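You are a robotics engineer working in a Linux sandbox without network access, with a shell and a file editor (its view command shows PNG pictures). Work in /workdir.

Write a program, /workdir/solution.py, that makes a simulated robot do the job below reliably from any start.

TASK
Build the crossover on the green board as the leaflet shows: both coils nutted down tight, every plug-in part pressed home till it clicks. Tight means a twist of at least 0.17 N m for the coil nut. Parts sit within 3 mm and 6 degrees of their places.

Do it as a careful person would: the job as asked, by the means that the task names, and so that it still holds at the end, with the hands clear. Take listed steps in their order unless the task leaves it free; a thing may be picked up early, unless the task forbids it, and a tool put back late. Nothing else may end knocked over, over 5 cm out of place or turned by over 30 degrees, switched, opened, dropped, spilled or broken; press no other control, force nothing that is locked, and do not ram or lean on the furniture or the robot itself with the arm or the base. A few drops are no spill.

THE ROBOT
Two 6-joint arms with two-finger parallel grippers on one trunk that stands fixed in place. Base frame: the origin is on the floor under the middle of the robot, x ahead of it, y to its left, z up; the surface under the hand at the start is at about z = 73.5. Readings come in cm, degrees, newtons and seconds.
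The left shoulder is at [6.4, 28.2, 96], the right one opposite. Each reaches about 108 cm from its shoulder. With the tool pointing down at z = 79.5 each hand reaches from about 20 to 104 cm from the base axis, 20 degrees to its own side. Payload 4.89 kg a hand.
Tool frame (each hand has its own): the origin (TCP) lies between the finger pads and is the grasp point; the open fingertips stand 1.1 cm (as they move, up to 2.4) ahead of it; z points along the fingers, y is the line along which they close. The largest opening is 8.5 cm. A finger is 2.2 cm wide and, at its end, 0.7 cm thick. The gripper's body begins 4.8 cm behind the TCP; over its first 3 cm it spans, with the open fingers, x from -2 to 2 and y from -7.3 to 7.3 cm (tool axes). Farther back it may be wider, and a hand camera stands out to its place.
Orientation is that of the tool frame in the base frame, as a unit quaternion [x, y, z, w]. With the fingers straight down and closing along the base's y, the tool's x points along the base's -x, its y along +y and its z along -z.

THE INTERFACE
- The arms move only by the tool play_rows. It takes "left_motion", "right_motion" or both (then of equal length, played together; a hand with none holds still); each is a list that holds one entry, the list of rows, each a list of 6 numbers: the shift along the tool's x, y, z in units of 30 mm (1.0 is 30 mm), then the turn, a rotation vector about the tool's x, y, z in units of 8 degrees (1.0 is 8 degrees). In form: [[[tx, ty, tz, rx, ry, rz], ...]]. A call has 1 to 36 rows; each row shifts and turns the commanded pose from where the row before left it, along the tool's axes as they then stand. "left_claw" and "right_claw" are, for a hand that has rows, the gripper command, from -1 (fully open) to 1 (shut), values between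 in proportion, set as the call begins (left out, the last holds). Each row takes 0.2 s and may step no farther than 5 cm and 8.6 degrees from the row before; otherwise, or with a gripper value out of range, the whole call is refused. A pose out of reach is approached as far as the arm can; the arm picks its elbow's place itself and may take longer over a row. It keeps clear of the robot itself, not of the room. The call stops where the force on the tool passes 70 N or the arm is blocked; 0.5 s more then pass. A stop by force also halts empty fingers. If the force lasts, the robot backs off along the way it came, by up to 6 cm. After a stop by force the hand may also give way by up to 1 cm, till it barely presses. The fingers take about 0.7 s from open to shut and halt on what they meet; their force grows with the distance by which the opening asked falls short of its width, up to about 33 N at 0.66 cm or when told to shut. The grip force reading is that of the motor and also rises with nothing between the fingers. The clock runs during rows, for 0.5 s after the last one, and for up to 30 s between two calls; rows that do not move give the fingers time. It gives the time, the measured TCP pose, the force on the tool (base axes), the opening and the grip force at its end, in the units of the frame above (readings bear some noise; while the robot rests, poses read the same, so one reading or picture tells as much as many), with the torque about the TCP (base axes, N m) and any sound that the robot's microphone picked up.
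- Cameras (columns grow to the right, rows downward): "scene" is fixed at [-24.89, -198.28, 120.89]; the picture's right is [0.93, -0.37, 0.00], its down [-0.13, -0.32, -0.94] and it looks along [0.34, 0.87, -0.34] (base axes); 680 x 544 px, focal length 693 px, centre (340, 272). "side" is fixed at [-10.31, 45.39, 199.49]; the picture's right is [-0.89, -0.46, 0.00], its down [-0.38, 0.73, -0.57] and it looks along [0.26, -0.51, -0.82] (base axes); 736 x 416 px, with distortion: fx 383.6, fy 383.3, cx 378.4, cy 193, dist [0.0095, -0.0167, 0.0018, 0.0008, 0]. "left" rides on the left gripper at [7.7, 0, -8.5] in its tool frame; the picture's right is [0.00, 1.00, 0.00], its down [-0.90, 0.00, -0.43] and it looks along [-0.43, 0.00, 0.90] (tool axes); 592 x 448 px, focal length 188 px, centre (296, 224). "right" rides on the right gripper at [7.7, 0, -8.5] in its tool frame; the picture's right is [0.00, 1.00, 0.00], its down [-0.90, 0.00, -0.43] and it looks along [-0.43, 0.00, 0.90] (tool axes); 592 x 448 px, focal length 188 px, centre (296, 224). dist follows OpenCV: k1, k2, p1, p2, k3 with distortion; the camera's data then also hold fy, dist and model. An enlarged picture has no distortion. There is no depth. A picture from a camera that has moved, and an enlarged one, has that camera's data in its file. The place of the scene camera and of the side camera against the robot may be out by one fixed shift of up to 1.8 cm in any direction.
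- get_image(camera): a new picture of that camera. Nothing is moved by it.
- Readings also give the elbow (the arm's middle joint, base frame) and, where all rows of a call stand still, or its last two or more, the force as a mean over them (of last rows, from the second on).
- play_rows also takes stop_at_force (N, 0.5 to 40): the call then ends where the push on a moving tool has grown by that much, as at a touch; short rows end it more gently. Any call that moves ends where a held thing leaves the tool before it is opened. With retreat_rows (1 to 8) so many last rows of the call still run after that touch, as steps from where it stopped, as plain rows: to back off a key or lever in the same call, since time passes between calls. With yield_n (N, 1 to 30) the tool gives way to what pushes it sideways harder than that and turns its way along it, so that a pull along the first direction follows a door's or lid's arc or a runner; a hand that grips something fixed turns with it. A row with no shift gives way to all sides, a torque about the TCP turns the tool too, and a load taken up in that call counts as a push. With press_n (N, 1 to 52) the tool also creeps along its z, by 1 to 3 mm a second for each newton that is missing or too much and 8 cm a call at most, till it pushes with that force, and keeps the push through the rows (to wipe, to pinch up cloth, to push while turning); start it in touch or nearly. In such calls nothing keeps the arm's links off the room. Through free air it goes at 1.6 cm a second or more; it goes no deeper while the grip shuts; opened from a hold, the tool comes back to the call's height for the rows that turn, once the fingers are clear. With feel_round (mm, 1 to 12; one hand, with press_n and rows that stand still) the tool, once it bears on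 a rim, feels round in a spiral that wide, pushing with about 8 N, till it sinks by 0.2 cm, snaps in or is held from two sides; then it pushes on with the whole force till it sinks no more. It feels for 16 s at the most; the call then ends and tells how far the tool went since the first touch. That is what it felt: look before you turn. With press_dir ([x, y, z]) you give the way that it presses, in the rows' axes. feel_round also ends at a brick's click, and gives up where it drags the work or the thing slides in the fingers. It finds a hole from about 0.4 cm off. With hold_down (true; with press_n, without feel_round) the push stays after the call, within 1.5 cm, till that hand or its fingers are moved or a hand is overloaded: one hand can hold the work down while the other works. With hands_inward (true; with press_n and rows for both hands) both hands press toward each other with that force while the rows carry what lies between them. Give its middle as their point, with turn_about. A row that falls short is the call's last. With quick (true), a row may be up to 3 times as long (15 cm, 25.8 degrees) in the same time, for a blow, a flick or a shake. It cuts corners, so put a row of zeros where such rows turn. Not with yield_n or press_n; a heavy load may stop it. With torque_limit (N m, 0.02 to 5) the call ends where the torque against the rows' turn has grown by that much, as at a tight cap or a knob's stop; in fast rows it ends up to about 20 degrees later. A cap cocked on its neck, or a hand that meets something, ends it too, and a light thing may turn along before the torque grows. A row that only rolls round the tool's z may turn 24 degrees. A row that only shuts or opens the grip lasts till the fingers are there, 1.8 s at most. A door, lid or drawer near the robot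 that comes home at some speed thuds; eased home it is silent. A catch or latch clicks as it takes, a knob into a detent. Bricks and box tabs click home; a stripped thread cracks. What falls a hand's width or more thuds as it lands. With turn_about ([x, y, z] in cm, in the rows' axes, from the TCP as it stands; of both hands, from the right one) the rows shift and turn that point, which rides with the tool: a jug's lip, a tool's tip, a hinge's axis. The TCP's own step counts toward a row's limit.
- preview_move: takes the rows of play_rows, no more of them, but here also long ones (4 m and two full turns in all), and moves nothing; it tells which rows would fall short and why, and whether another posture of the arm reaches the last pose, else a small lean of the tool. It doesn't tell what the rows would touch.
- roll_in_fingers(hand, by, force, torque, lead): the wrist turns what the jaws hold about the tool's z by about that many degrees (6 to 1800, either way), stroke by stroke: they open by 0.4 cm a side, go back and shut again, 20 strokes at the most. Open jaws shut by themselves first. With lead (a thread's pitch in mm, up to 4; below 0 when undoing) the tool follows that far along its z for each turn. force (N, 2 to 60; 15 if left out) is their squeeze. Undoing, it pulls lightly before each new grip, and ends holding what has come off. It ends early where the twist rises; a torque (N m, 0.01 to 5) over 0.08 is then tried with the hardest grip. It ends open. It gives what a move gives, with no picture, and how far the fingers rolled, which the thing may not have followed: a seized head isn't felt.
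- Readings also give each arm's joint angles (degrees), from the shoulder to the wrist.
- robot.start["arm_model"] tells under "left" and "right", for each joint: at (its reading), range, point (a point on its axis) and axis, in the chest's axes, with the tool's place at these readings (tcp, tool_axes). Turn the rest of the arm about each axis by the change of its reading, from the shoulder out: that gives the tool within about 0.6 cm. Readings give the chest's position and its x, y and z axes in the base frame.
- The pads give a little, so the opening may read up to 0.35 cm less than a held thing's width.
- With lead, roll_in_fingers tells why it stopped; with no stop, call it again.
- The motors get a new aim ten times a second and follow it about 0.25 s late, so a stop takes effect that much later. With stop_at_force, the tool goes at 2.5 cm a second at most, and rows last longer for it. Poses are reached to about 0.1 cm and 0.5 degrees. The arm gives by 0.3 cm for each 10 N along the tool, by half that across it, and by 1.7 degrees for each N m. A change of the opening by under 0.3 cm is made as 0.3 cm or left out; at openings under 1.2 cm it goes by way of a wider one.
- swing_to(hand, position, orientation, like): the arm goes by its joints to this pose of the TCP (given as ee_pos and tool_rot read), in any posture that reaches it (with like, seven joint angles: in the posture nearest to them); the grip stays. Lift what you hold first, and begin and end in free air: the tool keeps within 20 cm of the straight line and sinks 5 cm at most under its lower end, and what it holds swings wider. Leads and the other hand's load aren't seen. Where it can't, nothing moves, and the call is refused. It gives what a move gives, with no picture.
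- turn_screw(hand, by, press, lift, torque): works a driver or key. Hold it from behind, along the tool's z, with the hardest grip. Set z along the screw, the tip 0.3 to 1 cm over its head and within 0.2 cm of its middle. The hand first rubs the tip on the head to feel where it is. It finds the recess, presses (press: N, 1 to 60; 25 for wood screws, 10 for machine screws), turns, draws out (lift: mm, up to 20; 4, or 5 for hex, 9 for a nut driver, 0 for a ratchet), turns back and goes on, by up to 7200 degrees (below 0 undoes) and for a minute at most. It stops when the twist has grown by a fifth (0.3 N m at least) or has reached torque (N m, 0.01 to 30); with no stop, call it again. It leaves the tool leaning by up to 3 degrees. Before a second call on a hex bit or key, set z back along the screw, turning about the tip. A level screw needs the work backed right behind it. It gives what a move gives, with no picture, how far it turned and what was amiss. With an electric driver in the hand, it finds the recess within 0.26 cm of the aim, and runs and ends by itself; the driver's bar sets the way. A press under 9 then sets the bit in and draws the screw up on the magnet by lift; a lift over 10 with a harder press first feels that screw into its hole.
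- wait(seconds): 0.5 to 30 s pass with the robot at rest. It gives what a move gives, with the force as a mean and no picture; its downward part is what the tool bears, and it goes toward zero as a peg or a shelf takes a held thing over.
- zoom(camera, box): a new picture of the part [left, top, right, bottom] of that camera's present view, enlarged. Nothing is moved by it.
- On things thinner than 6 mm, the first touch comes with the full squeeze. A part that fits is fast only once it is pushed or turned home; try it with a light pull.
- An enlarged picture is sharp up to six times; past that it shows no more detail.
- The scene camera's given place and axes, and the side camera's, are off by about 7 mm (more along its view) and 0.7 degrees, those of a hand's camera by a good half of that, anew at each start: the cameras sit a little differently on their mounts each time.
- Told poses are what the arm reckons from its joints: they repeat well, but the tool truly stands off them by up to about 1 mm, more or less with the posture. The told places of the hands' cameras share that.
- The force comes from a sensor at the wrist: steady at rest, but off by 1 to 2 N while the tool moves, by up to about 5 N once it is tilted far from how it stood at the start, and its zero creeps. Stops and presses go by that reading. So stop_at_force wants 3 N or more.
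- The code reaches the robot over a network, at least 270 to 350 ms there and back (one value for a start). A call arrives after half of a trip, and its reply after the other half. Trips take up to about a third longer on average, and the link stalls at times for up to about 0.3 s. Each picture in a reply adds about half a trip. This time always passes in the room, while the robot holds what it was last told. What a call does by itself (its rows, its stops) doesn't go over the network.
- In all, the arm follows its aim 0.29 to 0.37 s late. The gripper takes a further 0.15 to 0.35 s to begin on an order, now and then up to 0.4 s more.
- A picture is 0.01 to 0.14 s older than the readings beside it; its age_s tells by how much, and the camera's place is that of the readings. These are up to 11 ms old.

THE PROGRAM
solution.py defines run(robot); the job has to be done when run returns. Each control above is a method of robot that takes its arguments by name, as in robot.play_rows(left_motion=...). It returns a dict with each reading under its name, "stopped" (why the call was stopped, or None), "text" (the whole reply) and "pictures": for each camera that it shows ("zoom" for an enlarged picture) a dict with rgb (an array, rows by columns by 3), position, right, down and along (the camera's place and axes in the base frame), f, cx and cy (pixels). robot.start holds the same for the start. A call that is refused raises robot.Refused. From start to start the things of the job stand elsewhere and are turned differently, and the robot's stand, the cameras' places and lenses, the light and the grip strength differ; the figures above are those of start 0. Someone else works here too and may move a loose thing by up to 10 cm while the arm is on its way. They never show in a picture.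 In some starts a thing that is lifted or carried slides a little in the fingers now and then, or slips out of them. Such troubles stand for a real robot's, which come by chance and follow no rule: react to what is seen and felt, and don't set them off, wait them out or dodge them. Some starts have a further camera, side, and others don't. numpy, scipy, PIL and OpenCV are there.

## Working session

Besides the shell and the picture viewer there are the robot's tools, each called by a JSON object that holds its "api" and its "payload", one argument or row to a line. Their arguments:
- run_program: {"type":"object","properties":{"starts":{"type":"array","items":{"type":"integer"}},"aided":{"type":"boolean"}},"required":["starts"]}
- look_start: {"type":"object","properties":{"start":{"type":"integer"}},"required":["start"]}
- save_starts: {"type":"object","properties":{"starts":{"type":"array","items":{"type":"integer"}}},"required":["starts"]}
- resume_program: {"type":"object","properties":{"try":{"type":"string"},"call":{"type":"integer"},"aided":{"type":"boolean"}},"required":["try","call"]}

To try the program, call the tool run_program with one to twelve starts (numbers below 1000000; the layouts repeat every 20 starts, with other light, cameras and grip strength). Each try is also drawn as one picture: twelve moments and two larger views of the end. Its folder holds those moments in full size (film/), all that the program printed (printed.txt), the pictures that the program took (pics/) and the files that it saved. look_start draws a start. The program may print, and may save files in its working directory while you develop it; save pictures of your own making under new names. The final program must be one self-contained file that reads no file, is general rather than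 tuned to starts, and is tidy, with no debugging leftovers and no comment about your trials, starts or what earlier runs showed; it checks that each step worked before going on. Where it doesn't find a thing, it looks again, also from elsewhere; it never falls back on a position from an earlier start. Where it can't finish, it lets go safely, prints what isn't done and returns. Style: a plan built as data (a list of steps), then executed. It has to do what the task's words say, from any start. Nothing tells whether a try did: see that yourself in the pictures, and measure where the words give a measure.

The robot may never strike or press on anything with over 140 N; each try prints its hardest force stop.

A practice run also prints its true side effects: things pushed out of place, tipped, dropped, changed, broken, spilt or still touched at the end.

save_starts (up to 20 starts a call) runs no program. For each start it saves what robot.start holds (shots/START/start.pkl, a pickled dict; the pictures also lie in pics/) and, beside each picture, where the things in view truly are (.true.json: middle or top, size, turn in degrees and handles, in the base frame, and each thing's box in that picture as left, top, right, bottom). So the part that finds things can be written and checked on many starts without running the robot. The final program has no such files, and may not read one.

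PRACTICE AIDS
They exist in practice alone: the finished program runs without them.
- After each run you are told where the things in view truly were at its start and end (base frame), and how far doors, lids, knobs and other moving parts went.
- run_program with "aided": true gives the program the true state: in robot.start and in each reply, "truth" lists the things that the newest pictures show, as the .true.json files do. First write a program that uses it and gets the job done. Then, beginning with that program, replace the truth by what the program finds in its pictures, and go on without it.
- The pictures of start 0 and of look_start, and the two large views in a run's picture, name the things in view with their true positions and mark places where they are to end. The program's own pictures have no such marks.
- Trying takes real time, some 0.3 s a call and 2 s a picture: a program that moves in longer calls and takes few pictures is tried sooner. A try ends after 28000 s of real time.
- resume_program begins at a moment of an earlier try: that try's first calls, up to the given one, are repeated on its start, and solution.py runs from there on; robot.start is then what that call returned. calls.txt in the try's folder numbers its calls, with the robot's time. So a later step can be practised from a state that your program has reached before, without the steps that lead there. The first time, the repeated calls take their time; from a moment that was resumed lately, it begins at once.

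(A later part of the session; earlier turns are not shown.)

```bash
cd /workdir && wc -l src/*.py && cat mk.sh && cat spy.py
```

```text
  324 src/a_base.py
  128 src/b_board.py
  117 src/c_fit.py
  110 src/d_find.py
  134 src/e_grasp.py
  144 src/f_bench.py
  163 src/g_hands.py
  213 src/h_steps.py
 1333 total
#!/bin/bash
cat src/*.py > core.py
cat src/*.py $1 > solution.py


# ======== development logging (not part of the final program)
import pickle as _pk, time as _tm, traceback as _tb
np.set_printoptions(precision=2, suppress=True, linewidth=200)
_NAMES={'large copper coil':LARGE_COIL,'small copper coil':SMALL_COIL,'coil nut':NUT,'power resistor':RESISTOR,'large capacitor':LARGE_CAPACITOR,'medium capacitor':MEDIUM_CAPACITOR,'small capacitor':SMALL_CAPACITOR,'link plug':LINK}
_S={'truth':[], 'n':0, 'log':[], 'pic':0,'t0':_tm.time()}
class _Spy:
    def __init__(s,r): s._r=r; s.start=r.start; s.Refused=r.Refused
    def __getattr__(s,n):
        f=getattr(s._r,n)
        def g(**k):
            r=f(**k); _S['n']+=1; _S['t']=r.get('time_s',_S.get('t'))
            if _S['n']<4: print(n,list(r))
            if n=='zoom':
                _S['pic']+=1
                _S['truth']=r.get('truth') or []
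            else:
                extra=[l for l in r['text'].split('\n') if not l.startswith(('left_','right_','chest','time','left joints','right joints'))]
                if extra or 'press_n' in k:
                    h='left' if 'left_motion' in k or k.get('hand')=='left' else 'right'
                    print(f"   #{_S['n']} {n} {h}",{a:b for a,b in k.items() if 'motion' not in a and a!='hand'},r[h+'_ee_pos'],'F',r[h+'_wrist_force'],'w',r[h+'_gripper_width'],[e[:70] if e.startswith('stopped in') else e for e in extra])
            return r
        return g
def _err(kind,frame):
    ts=[t for t in _S['truth'] if _NAMES.get(t['name']) is kind]
    if not ts: return 'no truth'
    c=frame[:3,3]-frame[:3,2]*(PIN_LENGTH if kind.pitch else kind.collar)/2
    t=min(ts,key=lambda t:np.linalg.norm(c-t['centre']))
    return f"err {c-t['centre']} yaw {((heading(frame[:,0])-t['yaw']+90)%180-90) if kind.pitch else 0:.0f} tilt {np.degrees(np.arccos(np.clip(frame[2,2],-1,1))):.0f}/{t['tilt']}"
def _pack(v): return dict(_v=1,rgb=v.rgb.astype(np.uint8),camera=v.camera,focal=v.focal,centre=v.centre)
def _wrap(name,before=None,after=None,cls=None):
    f=getattr(cls,name) if cls else globals()[name]
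    def g(*a,**k):
        if before: before(*a,**k)
        try: r=f(*a,**k)
        except Failed as e:
            print(f"  #{_S['n']} {name} FAILED: {e}"); raise
        if after: after(r,*a,**k)
        return r
    g.__name__=name
    if cls: setattr(cls,name,g)
    else: globals()[name]=g
    return g
def _loc(r,kind,views,near,ground,*a,**k):
    if len(views)>1:
        print(f"  #{_S['n']} locate {kind.name} {r[0][:3,3]} mark {r[1]:.2f}",_err(kind,r[0]))
        if r[1]<.7: _S['log'].append(('locate',kind.name,[_pack(v) for v in views],near,ground,r,_S['truth']))
_wrap('locate',after=_loc)
_wrap('adjust',after=lambda r,s,f:print('  cal',[len(x[1]) for x in s],r[0][:3],np.degrees(r[0][3:]),r[1][:3,3],round(heading(r[1][:,0]),2),round(r[2],2)))
def _g1(r,arm,views):
    print(f"  #{_S['n']} in hand {arm.side} views {len(views)} rim {r[1]:.2f} at {r[0][:3,3]} before",_err(arm.held.kind,arm.pose@arm.held.frame),'| fit',_err(arm.held.kind,arm.pose@r[0]))
    _S['log'].append(('hand',arm.side,arm.held.kind.name,[_pack(v) for v in views],arm.pose,arm.held.frame.copy(),arm.opening,_S['truth'],_S['n'],r))
_wrap('fit_in_hand',after=_g1)
_wrap('pick',before=lambda b,arm,part,g,**k:print(f"  #{_S['n']} pick {arm.side} {part.kind.name} {part.frame[:3,3]} w {g.width} open {g.opening:.1f} yaw/lean",*[np.round(x) for x in yaw_and_lean(g.tool[:3,:3])]))
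_wrap('put_down',before=lambda b,arm:print(f"  #{_S['n']} put_down {arm.side}"))
_wrap('hand_over',before=lambda b:print(f"  #{_S['n']} hand_over"))
_wrap('lower_in',after=lambda r,*a:print(f"  #{_S['n']} lower_in left {r:.2f}"))
def _sp(r,b,step):
    print(f"  #{_S['n']} proud {r if r is None else round(r,2)}",_err(step.kind,step.seat(b)))
    _S['log'].append(('proud',step.kind.name,_S['lastview'],step.seat(b),b.left.pose,b.left.opening,r,_S['truth']))
_wrap('stands_proud',after=_sp)
_wrap('look',after=lambda r,*a,**k:_S.update(lastview=_pack(r)),cls=Arm)
_wrap('search',before=lambda b,w,*a:print(f"  #{_S['n']} search",[k.name for k in w]),cls=Bench)
def _step(b,step,attempt):
    print(f"#{_S['n']} STEP {step.kind.name} {step.place} try {attempt} t={_S['t']} cpu={_tm.process_time():.0f} real={_tm.time()-_S['t0']:.0f}")
    _S.setdefault('states',{})[_S['n']]=dict(board=b.board,slabs=b.slabs,loose=[(p.kind.name,p.frame) for p in b.loose],built=[(p.kind.name,p.frame) for p in b.built],me=[a.mount_error for a in (b.left,b.right)],ts=[a.told_shift for a in (b.left,b.right)])
_wrap('try_step',before=_step)
_run=run
def run(robot):
    try: _run(_Spy(robot))
    except Exception: _tb.print_exc(file=__import__('sys').stdout)
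    finally:
        print('calls',_S['n'],'pics',_S['pic'],'real',round(_tm.time()-_S['t0']),_tm.strftime('%X',_tm.gmtime(_S['t0'])),_tm.strftime('%X'))
        _pk.dump(dict(log=_S['log'],states=_S.get('states')),open('log.pkl','wb'))
```

```bash
cd /workdir && cat src/a_base.py
```

```text
"""Build the crossover on the green board, in the order of the leaflet.

The left hand sets the coils and nuts and plugs the parts in.  The right hand picks each plug-in
part off the table by its ends and hands it over, so that its pins point along the left tool.
Lengths are in cm and angles in degrees; a pose is a 4 x 4 matrix in the base frame.
"""
from dataclasses import dataclass
from functools import cached_property
from itertools import product
from typing import Callable

import cv2
import numpy as np
from scipy import ndimage
from scipy.optimize import least_squares
from scipy.spatial.transform import Rotation


# ---------------------------------------------------------------- the kit

@dataclass(frozen=True)
class Kind:
    """A kind of part.  Its frame lies in the middle of its body; any pins point along -z."""
    name: str
    colour: str
    size: tuple          # of the body, along x, y and z
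    pitch: float = 0.0   # from pin to pin, along x
    bore: float = 0.0    # round parts have a hole of this width along z
    collar: float = 0.0  # the height of a narrower foot under the body


LARGE_COIL = Kind("large coil", "black", (5.4, 5.4, 2.8), bore=0.68)
SMALL_COIL = Kind("small coil", "black", (4.0, 4.0, 2.0), bore=0.68)
NUT = Kind("coil nut", "brass", (2.43, 2.43, 0.9), bore=0.64, collar=0.4)
RESISTOR = Kind("resistor", "white", (5.2, 1.3, 2.0), pitch=4.4)
LARGE_CAPACITOR = Kind("large capacitor", "red", (4.6, 2.4, 3.2), pitch=3.75)
MEDIUM_CAPACITOR = Kind("medium capacitor", "yellow", (3.6, 1.8, 2.7), pitch=2.75)
SMALL_CAPACITOR = Kind("small capacitor", "blue", (3.0, 1.5, 2.3), pitch=2.1)
LINK = Kind("link plug", "orange", (2.4, 1.3, 2.4), pitch=1.4)
HOLDER = Kind("wooden holder", "wood", (17.5, 15.0, 1.6))
PIN_LENGTH, PIN_RADIUS = 1.0, 0.2

# The board's frame lies in the middle of its top, with y along its long side.
BOARD_SIZE = (15.6, 27.0, 1.6)
PLACES = {
    "L1": (LARGE_COIL, (3.2, 9.3)), "L2": (SMALL_COIL, (3.4, -10.0)),
    "R1": (RESISTOR, (-0.6, 3.4)), "R2": (RESISTOR, (-0.6, -3.4)),
    "C1": (LARGE_CAPACITOR, (4.2, 2.2)), "C2": (MEDIUM_CAPACITOR, (4.2, -3.8)),
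    "C3": (SMALL_CAPACITOR, (-4.0, -9.8)),
    "J1": (LINK, (-4.6, 10.0)), "J2": (LINK, (-5.0, 0.0)),
}
SOCKETS = np.array([(x, y + side * kind.pitch / 2, 0.0) for kind, (x, y) in PLACES.values()
                    if kind.pitch for side in (-1, 1)])
SOCKET_RADIUS = 0.37

# ---------------------------------------------------------------- the robot

TABLE_Z = 73.5
TRAVEL_Z = TABLE_Z + 13.0
MAX_OPENING = 8.5
CAMERA_PLACE = np.array([7.68, 0.0, -8.43])
CAMERA_AXES = np.array([[0.0, -0.9026, -0.4305], [1.0, 0.0, 0.0], [0.0, -0.4305, 0.9026]])
ARM_LENGTH, WRIST_ASIDE, WRIST_LINK, WRIST_TO_TCP = 81.7, 13.4, 10.0, 24.2
DOWN = np.diag([-1.0, 1.0, -1.0])
UP = np.array([0.0, 0.0, 1.0])
STILL = [0.0] * 6


class Failed(Exception):
    """A try at a step did not work."""


# ---------------------------------------------------------------- geometry

def pose(position=(0, 0, 0), axes=np.eye(3)):
    result = np.eye(4)
    result[:3, :3], result[:3, 3] = axes, position
    return result


def turn(axis, degrees):
    return Rotation.from_euler(axis, degrees, degrees=True).as_matrix()


def nudged(frame, step):
    """The frame after a shift and a rotation vector (radians), both in its own axes."""
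    return frame @ pose(step[:3], Rotation.from_rotvec(step[3:]).as_matrix())


def difference(a, b):
    """The step that nudges frame a to frame b."""
    relative = np.linalg.inv(a) @ b
    return np.r_[relative[:3, 3], Rotation.from_matrix(relative[:3, :3]).as_rotvec()]


def apply(frame, points):
    return np.asarray(points, float) @ frame[:3, :3].T + frame[:3, 3]


def lifted(frame, height):
    return pose(frame[:3, 3] + height * UP, frame[:3, :3])


def unit(vectors):
    return vectors / (np.linalg.norm(vectors, axis=-1, keepdims=True) + 1e-12)


def heading(vector):
    return float(np.degrees(np.arctan2(vector[1], vector[0])))


def attitude(yaw=0.0, lean=(0.0, 0.0, 0.0)):
    """Tool axes: pointing down, turned about the vertical, then leant by a rotation vector."""
    return Rotation.from_rotvec(lean, degrees=True).as_matrix() @ turn("z", yaw) @ DOWN


def yaw_and_lean(axes):
    """The arguments of attitude() that give these axes."""
    across = np.cross(-UP, axes[:, 2])
    lean = unit(across) * np.degrees(np.arctan2(np.linalg.norm(across), -axes[2, 2]))
    upright = Rotation.from_rotvec(-lean, degrees=True).as_matrix() @ axes
    return heading(-upright[:, 0]), lean


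def fingertip(opening):
    """How far the fingertips stand ahead of the TCP; they swing on links of 5.7 cm."""
    return np.sqrt(5.715 ** 2 - (opening / 2 - 0.55) ** 2) - 3.29


# ---------------------------------------------------------------- pictures

class View:
    """A picture, with the pose of its camera (x right, y down, z along its view)."""

    def __init__(self, picture, camera):
        self.rgb = np.asarray(picture["rgb"], np.float32)
        self.camera = camera
        self.focal = picture["f"]
        self.centre = np.array([picture["cx"], picture["cy"]]) - 0.5

    @property
    def eye(self):
        return self.camera[:3, 3]

    @cached_property
    def grey(self):
        """The colour of the bare table: the usual one among the light, greyish, cooler pixels."""
        pixels = self.rgb.reshape(-1, 3)[::5]
        top = pixels.max(1)
        pixels = pixels[(top - pixels.min(1) < 0.3 * top) & (top > 70) & (top < 250)]
        if len(pixels) < 50:
            return np.full(3, 200.0)
        coolness = pixels[:, 2] / pixels[:, 0]
        return np.median(pixels[coolness >= np.median(coolness)], axis=0)

    def project(self, points, camera=None):
        local = apply(np.linalg.inv(self.camera if camera is None else camera), points)
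        return self.centre + self.focal * local[..., :2] / np.maximum(local[..., 2:], 1e-3)

    def on_level(self, pixels, z):
        """Where the rays through these pixels meet the level z."""
        flat = (np.asarray(pixels, float) - self.centre) / self.focal
        rays = np.concatenate([flat, np.ones_like(flat[..., :1])], -1) @ self.camera[:3, :3].T
        return self.eye + rays * (z - self.eye[2]) / np.minimum(rays[..., 2:], -1e-3)

    def holds(self, pixels, margin=1):
        return np.all((pixels >= margin) & (pixels < np.array(self.rgb.shape[1::-1]) - margin), -1)

    def sample(self, pixels, image=None):
        image = self.rgb if image is None else image
        grid = np.asarray(pixels, np.float32).reshape(len(pixels), -1, 2)
        values = cv2.remap(image, grid, None, cv2.INTER_LINEAR, borderMode=cv2.BORDER_REPLICATE)
        return values.reshape(pixels.shape[:-1] + image.shape[2:])

    def from_above(self, frame, half, cell):
        """The frame's xy plane as a picture (rows along x), its points, and which were seen."""
        x, y = np.meshgrid(*(np.arange(-h, h + cell / 2, cell) for h in half), indexing="ij")
        points = apply(frame, np.stack([x, y, np.zeros_like(x)], -1))
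        pixels = self.project(points)
        return self.sample(pixels), points, self.holds(pixels)


# ---------------------------------------------------------------- an arm

class Arm:
    """One arm with its gripper and its hand camera; both arms share the newest readings."""

    def __init__(self, robot, side, readings):
        self.robot, self.side, self.readings = robot, side, readings
        self.outward = 1.0 if side == "left" else -1.0
        self.lens = robot.start["pictures"][side]
        self.shoulder = np.add(robot.start["chest position"], robot.start["arm_model"][side]["point"][0])
        self.mount_error = np.zeros(6)
        told = self.told_camera(self.lens)
        self.told_shift = told[:3, 3] - self.pose[:3, 3] - told[:3, :3] @ CAMERA_AXES.T @ CAMERA_PLACE
        self.held = None    # the part in the fingers, with its frame in the tool's

    def reading(self, name):
        return np.array(self.readings[f"{self.side}_{name}"], float)

    @property
    def pose(self):
        return pose(self.reading("ee_pos"), Rotation.from_quat(self.reading("tool_rot")).as_matrix())

    @property
    def opening(self):
        return float(self.reading("gripper_width"))

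    def reaches(self, target, spare=1.0):
        """Whether the arm gets to this pose with some length to spare."""
        wrist = target[:3, 3] - WRIST_TO_TCP * target[:3, 2] - self.shoulder
        out = max(np.hypot(*wrist[:2]), WRIST_ASIDE)
        aside = turn("z", heading(wrist) + self.outward * np.degrees(np.arcsin(WRIST_ASIDE / out)))[:, 1]
        forearm_end = wrist + self.outward * WRIST_ASIDE * aside - WRIST_LINK * unit(np.cross(target[:3, 2], aside))
        return np.linalg.norm(forearm_end) < ARM_LENGTH - spare

    def within_reach(self, target):
        """The pose, drawn in toward the shoulder as far as need be."""
        inward = unit((self.shoulder - target[:3, 3]) * [1, 1, 0])
        nearer = (pose(target[:3, 3] + shift * inward, target[:3, :3]) for shift in np.arange(0, 30, 0.3))
        return next((option for option in nearer if self.reaches(option, 0.3)), target)

    def call(self, control, **arguments):
        try:
            reply = control(**arguments)
        except self.robot.Refused as refusal:
            raise Failed(f"a call was refused: {refusal}") from refusal
        self.readings.update(reply)
        return reply

    def play(self, rows, opening=None, **options):
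        if opening is not None:
            options[f"{self.side}_claw"] = float(np.clip(1 - 2 * opening / MAX_OPENING, -1, 1))
        options[f"{self.side}_motion"] = [[[float(value) for value in row] for row in rows]]
        return self.call(self.robot.play_rows, **options)

    def rows_to(self, target, stride):
        """Rows along a straight line; the wrist turns by way of its middle position."""
        start = self.pose
        (yaw0, lean0), (yaw1, lean1) = yaw_and_lean(start[:3, :3]), yaw_and_lean(target[:3, :3])
        way = target[:3, 3] - start[:3, 3]
        angle = abs(yaw1 - yaw0) + np.linalg.norm(lean1 - lean0)
        count = int(np.ceil(max(np.linalg.norm(way) / stride, angle / 8.0, 1)))
        path = [pose(start[:3, 3] + t * way,
                     attitude(yaw0 + t * (yaw1 - yaw0), lean0 + t * (lean1 - lean0)))
                for t in np.linspace(0, 1, count + 1)]
        steps = [difference(a, b) for a, b in zip(path, path[1:])]
        return [np.r_[step[:3] / 3.0, np.degrees(step[3:]) / 8.0] for step in steps]

    def move(self, target, stride=4.0, opening=None, guard=None):
        """Go to the pose.  With a guard (N) a touch ends the move; returns whether it arrived."""
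        rows = self.rows_to(target, stride) + [STILL]
        options = {} if guard is None else {"stop_at_force": guard}
        for first in range(0, len(rows), 36):
            if self.play(rows[first:first + 36], opening, **options)["stopped"]:
                return False
        return True

    def go(self, target, stride=4.0, opening=None, within=1.0):
        """Go through free air, and correct till the tool is that near to the pose."""
        for _ in range(4):
            if not self.move(target, stride, opening):
                raise Failed(f"the {self.side} arm was stopped: {self.readings['stopped']}")
            miss = difference(self.pose, target)
            if np.linalg.norm(miss[:3]) < within and np.linalg.norm(miss[3:]) < 0.08 * within:
                return
        if np.linalg.norm(miss[:3]) > within + 0.3:
            raise Failed(f"the {self.side} arm does not reach {target[:3, 3].round(1)}")

    def rise(self):
        if self.pose[2, 3] < TRAVEL_Z - 1:
            self.go(self.within_reach(lifted(self.pose, TRAVEL_Z - self.pose[2, 3])), stride=2.5)

    def travel(self, target, opening=None, within=1.0):
        """Go up, across above everything on the table, and down to the pose."""
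        self.rise()
        if target[2, 3] < TRAVEL_Z - 1:
            self.go(self.within_reach(lifted(target, TRAVEL_Z - target[2, 3])), opening=opening)
        self.go(self.within_reach(target), opening=opening, within=within)

    def park(self):
        """Stand aside, out of the other arm's way."""
        aside = pose([45.0, self.outward * 50.0, TRAVEL_Z + 12], DOWN)
        if np.linalg.norm(difference(self.pose, aside)) > 2:
            self.travel(aside)

    def grip(self, opening):
        self.play([STILL], opening)

    @staticmethod
    def told_camera(picture):
        axes = np.column_stack([picture["right"], picture["down"], picture["along"]])
        return pose(picture["position"], Rotation.from_matrix(axes).as_matrix())

    def camera_of(self, picture):
        camera = self.told_camera(picture)
        camera[:3, 3] -= self.told_shift
        return nudged(camera, self.mount_error)

    def look(self, points, span):
        """An enlarged picture that takes in the point or points and is at least about span wide there."""
        camera = nudged(self.pose @ pose(CAMERA_PLACE, CAMERA_AXES), self.mount_error)
        whole = View(self.lens, camera)
        full = np.array(whole.rgb.shape[1::-1], float)
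        points = np.atleast_2d(points)
        pixels = whole.project(points)
        depth = max((points.mean(0) - whole.eye) @ camera[:3, 2], 1.0)
        size = full * np.clip(max(span * whole.focal / depth / full[0], *np.ptp(pixels, axis=0) / full), 1 / 6, 0.98)
        corner = np.clip((pixels.min(0) + pixels.max(0) - size) / 2, 0, full - size)
        box = [float(value) for value in np.r_[corner, corner + size]]
        picture = self.call(self.robot.zoom, camera=self.side, box=box)["pictures"]["zoom"]
        return View(picture, self.camera_of(picture))

    def look_from(self, eye, points, span, yaw=0.0, pitch=0.0):
        """Take the camera to the eye, or as near to it as the arm gets, and look at the points."""
        inward = unit((self.shoulder - eye) * [1, 1, 0])
        for step in range(40):
            axes = turn("z", yaw) @ turn("y", pitch - min(2 * step, 25)) @ DOWN
            target = pose(eye + 0.7 * step * inward - axes @ CAMERA_PLACE, axes)
            if self.reaches(target, 2.0):
                break
        self.rise()
        self.go(target, opening=None if self.held else MAX_OPENING)
        return self.look(points, span)
```

```bash
cd /workdir && cat src/b_board.py src/c_fit.py src/d_find.py
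```

```text
# ---------------------------------------------------------------- finding the board

def shades(rgb, grey):
    """Hue (degrees), saturation and value, such that the given grey is neutral and of value 1."""
    return np.moveaxis(cv2.cvtColor((rgb / grey).astype(np.float32), cv2.COLOR_RGB2HSV), -1, 0)


def slab(view, colour, size):
    """A rough frame on top of the slab of this colour and size in a wide view, or None."""
    cell = 0.2
    level = pose([view.eye[0] + 5, view.eye[1], TABLE_Z + size[2]])
    rgb, points, seen = view.from_above(level, (35, 50), cell)
    mask = ndimage.binary_closing(seen & (likeness(colour, rgb, view.grey) > 0.5))
    labels, count = ndimage.label(ndimage.binary_opening(ndimage.binary_fill_holes(mask), iterations=4))
    best, frame = 0.5 * size[0] * size[1], None
    for label in range(1, count + 1):
        patch = points[labels == label][:, :2].astype(np.float32)
        middle, sides, angle = cv2.minAreaRect(patch)
        area = len(patch) * cell ** 2
        if area > best and np.all(np.sort(sides) < 1.3 * np.sort(size[:2])):
            yaw = angle if (sides[0] < sides[1]) == (size[0] < size[1]) else angle + 90
            best, frame = area, pose([*middle, level[2, 3]], turn("z", (yaw + 90) % 180 - 90))
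    return frame


def board_print(cell):
    """The white outlines and the sockets of the board, as seen from above."""
    half = np.array(BOARD_SIZE[:2]) / 2 - 0.6
    x, y = np.meshgrid(*(np.arange(-h, h + cell / 2, cell) for h in half), indexing="ij")
    ink = np.zeros(x.shape, np.float32)
    for kind, (u, v) in PLACES.values():
        if kind.bore:
            gap = np.hypot(x - u, y - v) - kind.size[0] / 2
        else:
            gap = np.maximum(abs(x - u) - kind.size[1] / 2, abs(y - v) - kind.size[0] / 2)
        ink[abs(gap - 0.125) < 0.07] = 1
    for u, v, _ in SOCKETS:
        ink[abs(np.hypot(x - u, y - v) - 0.29) < 0.09] = 1
    return cv2.GaussianBlur(ink, (0, 0), 0.15 / cell), half


def match_print(view, frame, yaws, heights, reach):
    """The frame near the given one at which the board's print fits the view best."""
    cell = 0.08
    template, half = board_print(cell)
    margin = round(reach / cell) * cell
    best = (0.3, None)
    for yaw, height in product(yaws, heights):
        turned = frame @ pose(height * UP, turn("z", yaw))
        red = view.from_above(turned, half + margin, cell)[0][..., 0]
        ink = cv2.morphologyEx(red, cv2.MORPH_TOPHAT, np.ones((7, 7), np.uint8))
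        ink = cv2.GaussianBlur(ink, (0, 0), 0.15 / cell)
        _, score, _, (column, row) = cv2.minMaxLoc(cv2.matchTemplate(ink, template, cv2.TM_CCOEFF_NORMED))
        if score > best[0]:
            best = (score, turned @ pose([row * cell - margin, column * cell - margin, 0]))
    return best[1]


def socket_pixels(view, frame):
    """The middles of the socket rings that show near their places: {number: pixel}."""
    angles = np.linspace(0, 2 * np.pi, 32, endpoint=False)
    spokes = np.stack([np.cos(angles), np.sin(angles), np.zeros(32)], -1)
    design = np.column_stack([spokes[:, :2], np.ones(32)])
    shifts = np.array([(a, b, 0) for a in np.linspace(-0.4, 0.4, 17) for b in np.linspace(-0.4, 0.4, 17)])
    radii = np.linspace(0.26, 0.48, 23)

    def red(points):
        return view.sample(view.project(apply(frame, points)))[..., 0]

    found = {}
    for number, socket in enumerate(SOCKETS):
        if not view.holds(view.project(apply(frame, socket)), 15):
            continue
        ring, hole = (red(socket + shifts[:, None] + radius * spokes) for radius in (0.29, 0.1))
        middle = socket + shifts[np.argmax(np.percentile(ring, 25, axis=1) - hole.mean(1))]
        for _ in range(2):
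            fall = np.clip(-np.diff(red(middle + spokes[:, None] * radii[:, None])), 0, None) ** 2
            fall *= abs(np.arange(22) - fall.argmax(1)[:, None]) < 6
            rim = fall @ (radii[1:] + radii[:-1]) / 2 / (fall.sum(1) + 1e-9)
            circle = least_squares(lambda c: design @ c - rim, [0, 0, SOCKET_RADIUS], loss="cauchy", f_scale=0.015)
            middle = middle + [*circle.x[:2], 0]
        if np.median(abs(circle.fun)) < 0.015 and abs(circle.x[2] - SOCKET_RADIUS) < 0.05:
            found[number] = view.project(apply(frame, middle))
    return found


def adjust(sightings, frame):
    """The camera's error on its mount and the board's frame that explain the sockets seen."""
    def board(x):
        return frame @ pose(x[6:9], turn("z", np.degrees(x[9])))

    def misses(x):
        pixels = [view.project(apply(board(x), SOCKETS[list(found)]), nudged(view.camera, x[:6]))
                  - list(found.values()) for view, found in sightings]
        means = [miss.mean(0) for miss in pixels]
        # The arm's own error shifts a whole picture, so the mean miss counts once only.
        return np.concatenate([(miss - mean).ravel() / 0.15 for miss, mean in zip(pixels, means)]
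                              + [mean / 0.5 for mean in means]
                              + [x[:3] / [0.4, 0.4, 0.8], x[3:6] / np.radians(0.5)])

    solution = least_squares(misses, np.zeros(10), loss="soft_l1")
    return solution.x[:6], board(solution.x), float(np.sqrt(np.mean(solution.fun ** 2)))


def calibrate(arm, frame):
    """Look at the board from several sides; sets the arm's mount error, returns the board's frame."""
    sightings = []
    stations = [(0, 0, 30), (0, -18, 23), (0, 22, 27), (75, 20, 26), (80, -10, 22),
                (-80, -10, 22), (-75, 20, 26), (0, 5, 20)]
    for yaw, pitch, distance in stations:
        sight = turn("z", yaw) @ turn("y", pitch) @ unit(np.array([0.15, 0, -1]))
        view = arm.look_from(frame[:3, 3] - distance * sight, frame[:3, 3], 33, yaw, pitch)
        seen = frame if sightings else match_print(view, frame, np.r_[-8:9:2, 172:189:2], [-1.5, 0, 1.5], 6.0)
        if seen is not None:
            seen = match_print(view, seen, [-1, 0, 1], np.linspace(-2.5, 2.5, 11), 2.5)
        found = socket_pixels(view, seen) if seen is not None else {}
        if len(found) >= 6:
            frame = frame if sightings else pose([*seen[:2, 3], frame[2, 3]], seen[:3, :3])
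            sightings.append((view, found))
    if len(sightings) < 4:
        raise Failed("the board's sockets were not seen")
    error, frame, scatter = adjust(sightings, frame)
    if scatter > 3:
        raise Failed("the views of the board do not agree")
    arm.mount_error = arm.mount_error + error
    return frame


# ---------------------------------------------------------------- fitting a part's edges

ROUNDING = 0.15
RIM, CREASE, PIN = 0, 1, 2


def behind_box(points, eye, middle, half):
    """For which points the way to the eye leads through a box that lies along the axes."""
    way = eye - points
    way = np.where(abs(way) < 1e-9, 1e-9, way)
    near, far = np.sort([(middle + sign * np.asarray(half) - points) / way for sign in (-1, 1)], axis=0)
    return np.maximum(near.max(1), 0) < np.minimum(far.min(1), 1)


def box_edges(kind, eye):
    """Points on the edges of a plug-in part that show from the eye: (points, directions, sorts)."""
    half = np.array(kind.size) / 2
    runs = []
    for axis, a, b in product(range(3), (-1, 1), (-1, 1)):
        along, first, second = np.roll(np.eye(3), -axis, axis=0) * np.array([[1], [a], [b]])
        core = (first + second) * (half - ROUNDING)
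        facing = sum(normal @ (eye - core) > 0 for normal in (first, second))
        if facing:
            out = unit(first + second) if facing == 2 else unit(np.cross(along, eye - core))
            steps = np.linspace(-1, 1, int(np.clip(8 * half[axis], 5, 24))) * (half[axis] - 0.2)
            runs.append((core + ROUNDING * out * np.sign(out @ (first + second)) + np.outer(steps, along),
                         along, CREASE if facing == 2 else RIM))
    for end, side in product((-1, 1), (-1, 1)) if kind.pitch else ():
        root = np.array([end * kind.pitch / 2, 0, -half[2]])
        out = side * unit(np.cross(UP, eye - root))
        points = root + PIN_RADIUS * out - np.outer(np.linspace(0.12, 0.62, 5), UP)
        runs.append((points[~behind_box(points, eye, 0, half + 0.03)], UP, PIN))
    return (np.concatenate([points for points, _, _ in runs]),
            np.concatenate([np.tile(along, (len(points), 1)) for points, along, _ in runs]),
            np.concatenate([np.full(len(points), sort) for points, _, sort in runs]))


def round_edges(kind, eye):
    """The same for a coil or a nut: its two rims and the mouth of its hole."""
    angles = np.linspace(0, 2 * np.pi, 48, endpoint=False)
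    spokes = np.stack([np.cos(angles), np.sin(angles), np.zeros(48)], -1)
    radius, face = kind.size[0] / 2, UP * np.sign(eye[2]) * kind.size[2] / 2
    front = spokes @ eye > radius + 0.1 * np.linalg.norm(eye)
    rays = np.concatenate([spokes, spokes[front], spokes[::3]])
    points = np.concatenate([face + radius * spokes, radius * spokes[front] - face, face + kind.bore / 2 * spokes[::3]])
    sorts = np.r_[np.where(front, CREASE, RIM), np.full(front.sum(), RIM), np.full(16, PIN)]
    return points, np.cross(UP, rays), sorts


def seen_edges(kind, frame, view, window, screens):
    """Search across each edge of the part for the nearest sharp change of colour.

    Screens are boxes (pose, half sizes) that may hide the part.  Gives the edge points (in the
    part's frame), their sorts, the picture's normals there (scaled to measure cm), the pixels
    found and the contrast there.
    """
    eye = apply(np.linalg.inv(frame), view.eye)
    points, directions, sorts = (round_edges if kind.bore else box_edges)(kind, eye)
    world = apply(frame, points)
    keep = view.holds(view.project(world), 3)
    for box, half in screens:
        inverse = np.linalg.inv(box)
        keep &= ~behind_box(apply(inverse, world), apply(inverse, view.eye), 0, half)
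    if not keep.any():
        return None
    points, directions, sorts, world = points[keep], directions[keep], sorts[keep], world[keep]
    pixels = view.project(world)
    along = unit(view.project(apply(frame, points + 0.01 * directions)) - pixels)
    normals = along[:, ::-1] * [1, -1]
    scale = view.focal / ((frame[:3, 3] - view.eye) @ view.camera[:3, 2])
    pace = max(0.015 * scale, 0.7)
    count = int(np.ceil(window * scale / pace)) + 3
    offsets = np.arange(-count, count + 1) * pace
    lines = pixels[:, None] + offsets[:, None] * normals[:, None]
    profile = np.mean([view.sample(lines + k * pace * along[:, None]) for k in (-3, -1.5, 0, 1.5, 3)], axis=0)
    profile = ndimage.gaussian_filter1d(profile, 0.8, axis=1)
    change = profile[:, 4:] - profile[:, :-4]
    tint = change - change.mean(2, keepdims=True)
    contrast = np.sqrt((change ** 2).mean(2) + 3 * (tint ** 2).mean(2))
    peaks = (contrast[:, 1:-1] >= contrast[:, :-2]) & (contrast[:, 1:-1] > contrast[:, 2:])
    nearness = np.exp(-(offsets[3:-3] / (window * scale)) ** 2)
    best = 1 + np.argmax(peaks * np.sqrt(contrast[:, 1:-1]) * nearness, axis=1)
    before, peak, after = (contrast[np.arange(len(best)), best + k] for k in (-1, 0, 1))
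    fine = np.clip(0.5 * (before - after) / np.minimum(before - 2 * peak + after, -1e-6), -0.5, 0.5)
    found = pixels + (offsets[2:-2][best] + fine * pace)[:, None] * normals
    return points, sorts, normals / scale, found, peak * peaks.any(1)


def fit_edges(kind, frame, views, leeway, windows=(0.3, 0.2, 0.12, 0.07), screens=(), pins=True):
    """Refine a part's pose; leeway (6 numbers, its own axes) tells how far it is likely to be off.

    Returns the pose and the share of the body's rim and of the pins (or hole) that the views bear out.
    """
    guess = frame
    for window in windows:
        seen = [(view, *edges) for view in views if (edges := seen_edges(kind, frame, view, window, screens))]
        if not seen:
            return frame, 0.0, 0.0
        sorts = np.concatenate([entry[2] for entry in seen])
        contrast = np.concatenate([entry[5] for entry in seen])

        def misses(trial):
            return np.concatenate([((view.project(apply(trial, points)) - found) * normals).sum(1)
                                   for view, points, _, normals, found, _ in seen])

        trust = np.array([1.0, 0.1, 0.5 * pins])[sorts] * np.clip(contrast / 20, 0, 1) ** 2 / 0.05 ** 2
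        slopes = np.column_stack([(misses(nudged(frame, step)) - misses(frame)) / 1e-4 for step in 1e-4 * np.eye(6)])
        stiffness = np.diag(1 / np.asarray(leeway, float) ** 2)
        for _ in range(6):
            miss = misses(frame)
            weighted = slopes.T * trust / (1 + (miss / (0.25 * window)) ** 2)
            frame = nudged(frame, -np.linalg.solve(weighted @ slopes + stiffness,
                                                   weighted @ miss + stiffness @ difference(guess, frame)))
    borne = np.exp(-(misses(frame) / 0.06) ** 2) * np.clip(contrast / 14, 0, 1) ** 2
    return frame, *(borne[sorts == sort].sum() / max((sorts == sort).sum(), 12) for sort in (RIM, PIN))


# ---------------------------------------------------------------- finding the parts

def ramp(values, zero, one):
    return np.clip((values - zero) / (one - zero), 0, 1)


def likeness(colour, rgb, grey):
    """How much each pixel is of the colour, from 0 to 1."""
    hue, saturation, value = shades(rgb, grey)
    if colour == "black":
        return np.maximum(ramp(value, 0.85, 0.55) * ramp(saturation, 0.6, 0.4), likeness("copper", rgb, grey))
    if colour == "white":
        warm = ramp((rgb[..., 0] / grey[0] - rgb[..., 2] / grey[2]) / (value + 0.01), 0.01, 0.05)
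        return np.maximum(warm * ramp(saturation, 0.3, 0.2) * ramp(value, 0.95, 1.15), ramp(rgb.min(-1), 240, 249))
    middle, width, least = {"red": (-1, 11, 0.3), "orange": (18, 10, 0.3), "copper": (17, 14, 0.4),
                            "wood": (29, 8, 0.3), "yellow": (43, 13, 0.33), "brass": (43, 13, 0.22),
                            "green": (135, 45, 0.13), "blue": (217, 22, 0.3)}[colour]
    off = abs((hue - middle + 180) % 360 - 180)
    return ramp(off, width, width - 3) * ramp(saturation, 0.7 * least, 1.2 * least) * ramp(value, 0.08, 0.2)


def blobs(kind, view, allowed):
    """Allowed places where the view shows a blob of the kind's colour and about its size.

    Blobs that stand alone come first, then the clearest ones at the edge of a wide patch of that colour.
    """
    cell = 0.2
    middle = view.on_level(np.array(view.rgb.shape[1::-1]) / 2, TABLE_Z)
    rgb, points, seen = view.from_above(pose(middle + UP * min(kind.size)), (34, 42), cell)
    match = likeness(kind.colour, cv2.GaussianBlur(rgb, (0, 0), 0.8), view.grey) * seen
    radius = np.sqrt(np.prod(sorted(kind.size)[1:])) / 2 / cell
    labels, _ = ndimage.label(ndimage.binary_opening(match > 0.5, iterations=2))
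    wide = (labels > 0) & (np.bincount(labels.ravel())[labels] > 20 * radius ** 2)
    found = []
    for layer, most in ((match * ~ndimage.binary_dilation(wide, iterations=3), 5), (match, 2)):
        strength = ndimage.gaussian_filter(layer, 0.6 * radius) - 0.8 * ndimage.gaussian_filter(layer, 1.8 * radius)
        peaks = (strength == ndimage.maximum_filter(strength, int(2 * radius))) & (strength > 0.13)
        found += [point for point in points[peaks][np.argsort(-strength[peaks])]
                  if allowed(point) and all(np.linalg.norm(point - other) > 1.0 for other in found)][:most]
    return found


def face_matches(kind, views, middle, sides, reach):
    """Where a level face with these sides fits best near the middle: [(score, frame)], best first."""
    cell = 0.1
    margin = max(sides) / 2 + 0.4
    x, y = np.meshgrid(*[np.arange(-round(margin / cell), round(margin / cell) + 1) * cell] * 2, indexing="ij")
    gap = np.hypot(x, y) - sides[0] / 2 if kind.bore else np.maximum(abs(x) - sides[0] / 2, abs(y) - sides[1] / 2)
    rim = np.exp(-(gap / 0.15) ** 2)
    kernels = [rim * slope ** 2 / rim.sum() for slope in np.gradient(gap, cell)] + [(gap < -0.15) / (gap < -0.15).sum()]
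    matches = []
    for yaw in [0] if kind.bore else range(0, 180, 8):
        frame = pose(middle, turn("z", yaw))
        score = 0
        for view in views:
            rgb, points, _ = view.from_above(frame, [reach + margin] * 2, cell)
            layers = [np.minimum(np.linalg.norm(slope, axis=2) / 22, 1) for slope in np.gradient(rgb, axis=(0, 1))]
            layers.append(likeness(kind.colour, rgb, view.grey))
            across, along, inside = (cv2.matchTemplate(np.float32(layer), np.float32(kernel), cv2.TM_CCORR)
                                     for layer, kernel in zip(layers, kernels))
            score = score + (across + along) * (0.3 + inside) / len(views)
        row, column = np.unravel_index(score.argmax(), score.shape)
        matches.append((score.max(), pose(points[row + len(x) // 2, column + len(x) // 2], frame[:3, :3])))
    return sorted(matches, key=lambda match: -match[0])


def colour_share(kind, frame, views):
    """How much of the part's middle has its colour, in the view that shows it best."""
    grid = np.stack(np.meshgrid(*[np.linspace(-0.3, 0.3, 5)] * 3), -1).reshape(25, 5, 3) * kind.size
    return max(likeness(kind.colour, view.sample(view.project(apply(frame, grid))), view.grey).mean() for view in views)


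def copper_share(kind, frame, views):
    """How much of a coil's side is wound with copper, in the view that shows it best."""
    shares = []
    for view in views:
        front = unit(apply(np.linalg.inv(frame), view.eye) * [1, 1, 0]) * (kind.size[0] / 2 - 0.2)
        side = np.array([turn("z", angle) @ front for angle in range(-40, 41, 10)])[:, None] + np.outer([-0.5, 0], UP)
        shares.append(likeness("copper", view.sample(view.project(apply(frame, side))), view.grey).mean())
    return max(shares)


def locate(kind, views, near, ground, reach=2.0, screens=()):
    """The pose of a part of this kind near a point, with a mark from 0 to 1; it may lie on any side."""
    rests = [np.eye(3)] if kind.bore else [turn("x", 90), turn("x", 180), turn("y", 90)]
    leeway = [0.6, 0.6, 0.6] + ([0.05, 0.05, 0.01] if kind.bore else [0.25, 0.25, 0.25])
    guesses = []
    for rest in rests:
        extent = abs(rest) @ kind.size
        for rise in (0.0, 0.7):
            matches = face_matches(kind, views, [*near[:2], ground + kind.collar + extent[2] + rise], extent[:2], reach)
            guesses += [(score, face @ pose(-extent[2] / 2 * UP, rest)) for score, face in matches[:1]]
    guesses = [frame for _, frame in sorted(guesses, key=lambda guess: -guess[0])]
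    fits = [fit_edges(kind, frame, views, leeway, screens=screens, pins=bool(kind.bore)) for frame in guesses[:4]]
    best = max(fits, key=lambda fit: fit[1])
    if kind.pitch:
        for _ in range(2 if len(views) > 1 and best[1] < 0.85 else 0):
            tilted = [best[0] @ pose(axes=turn(axis, angle)) for axis in "xyz" for angle in (-17, 17)]
            best = max([best] + [fit_edges(kind, frame, views, leeway, screens=screens, pins=False) for frame in tilted],
                       key=lambda fit: fit[1])
        ways = range(0, 360, 90 if kind.size[0] == kind.size[2] else 180)
        best = max((fit_edges(kind, best[0] @ pose(axes=turn("y", way)), views, leeway, (0.12, 0.08, 0.06), screens)
                    for way in ways), key=lambda fit: fit[1] + fit[2])
    frame, rim, pins = best
    mark = (0.7 * rim + 0.3 * pins) * ramp(colour_share(kind, frame, views), 0.1, 0.5)
    if kind.colour == "black" and len(views) > 1:
        mark *= ramp(copper_share(kind, frame, views), 0.1, 0.4)
    return frame, mark
```

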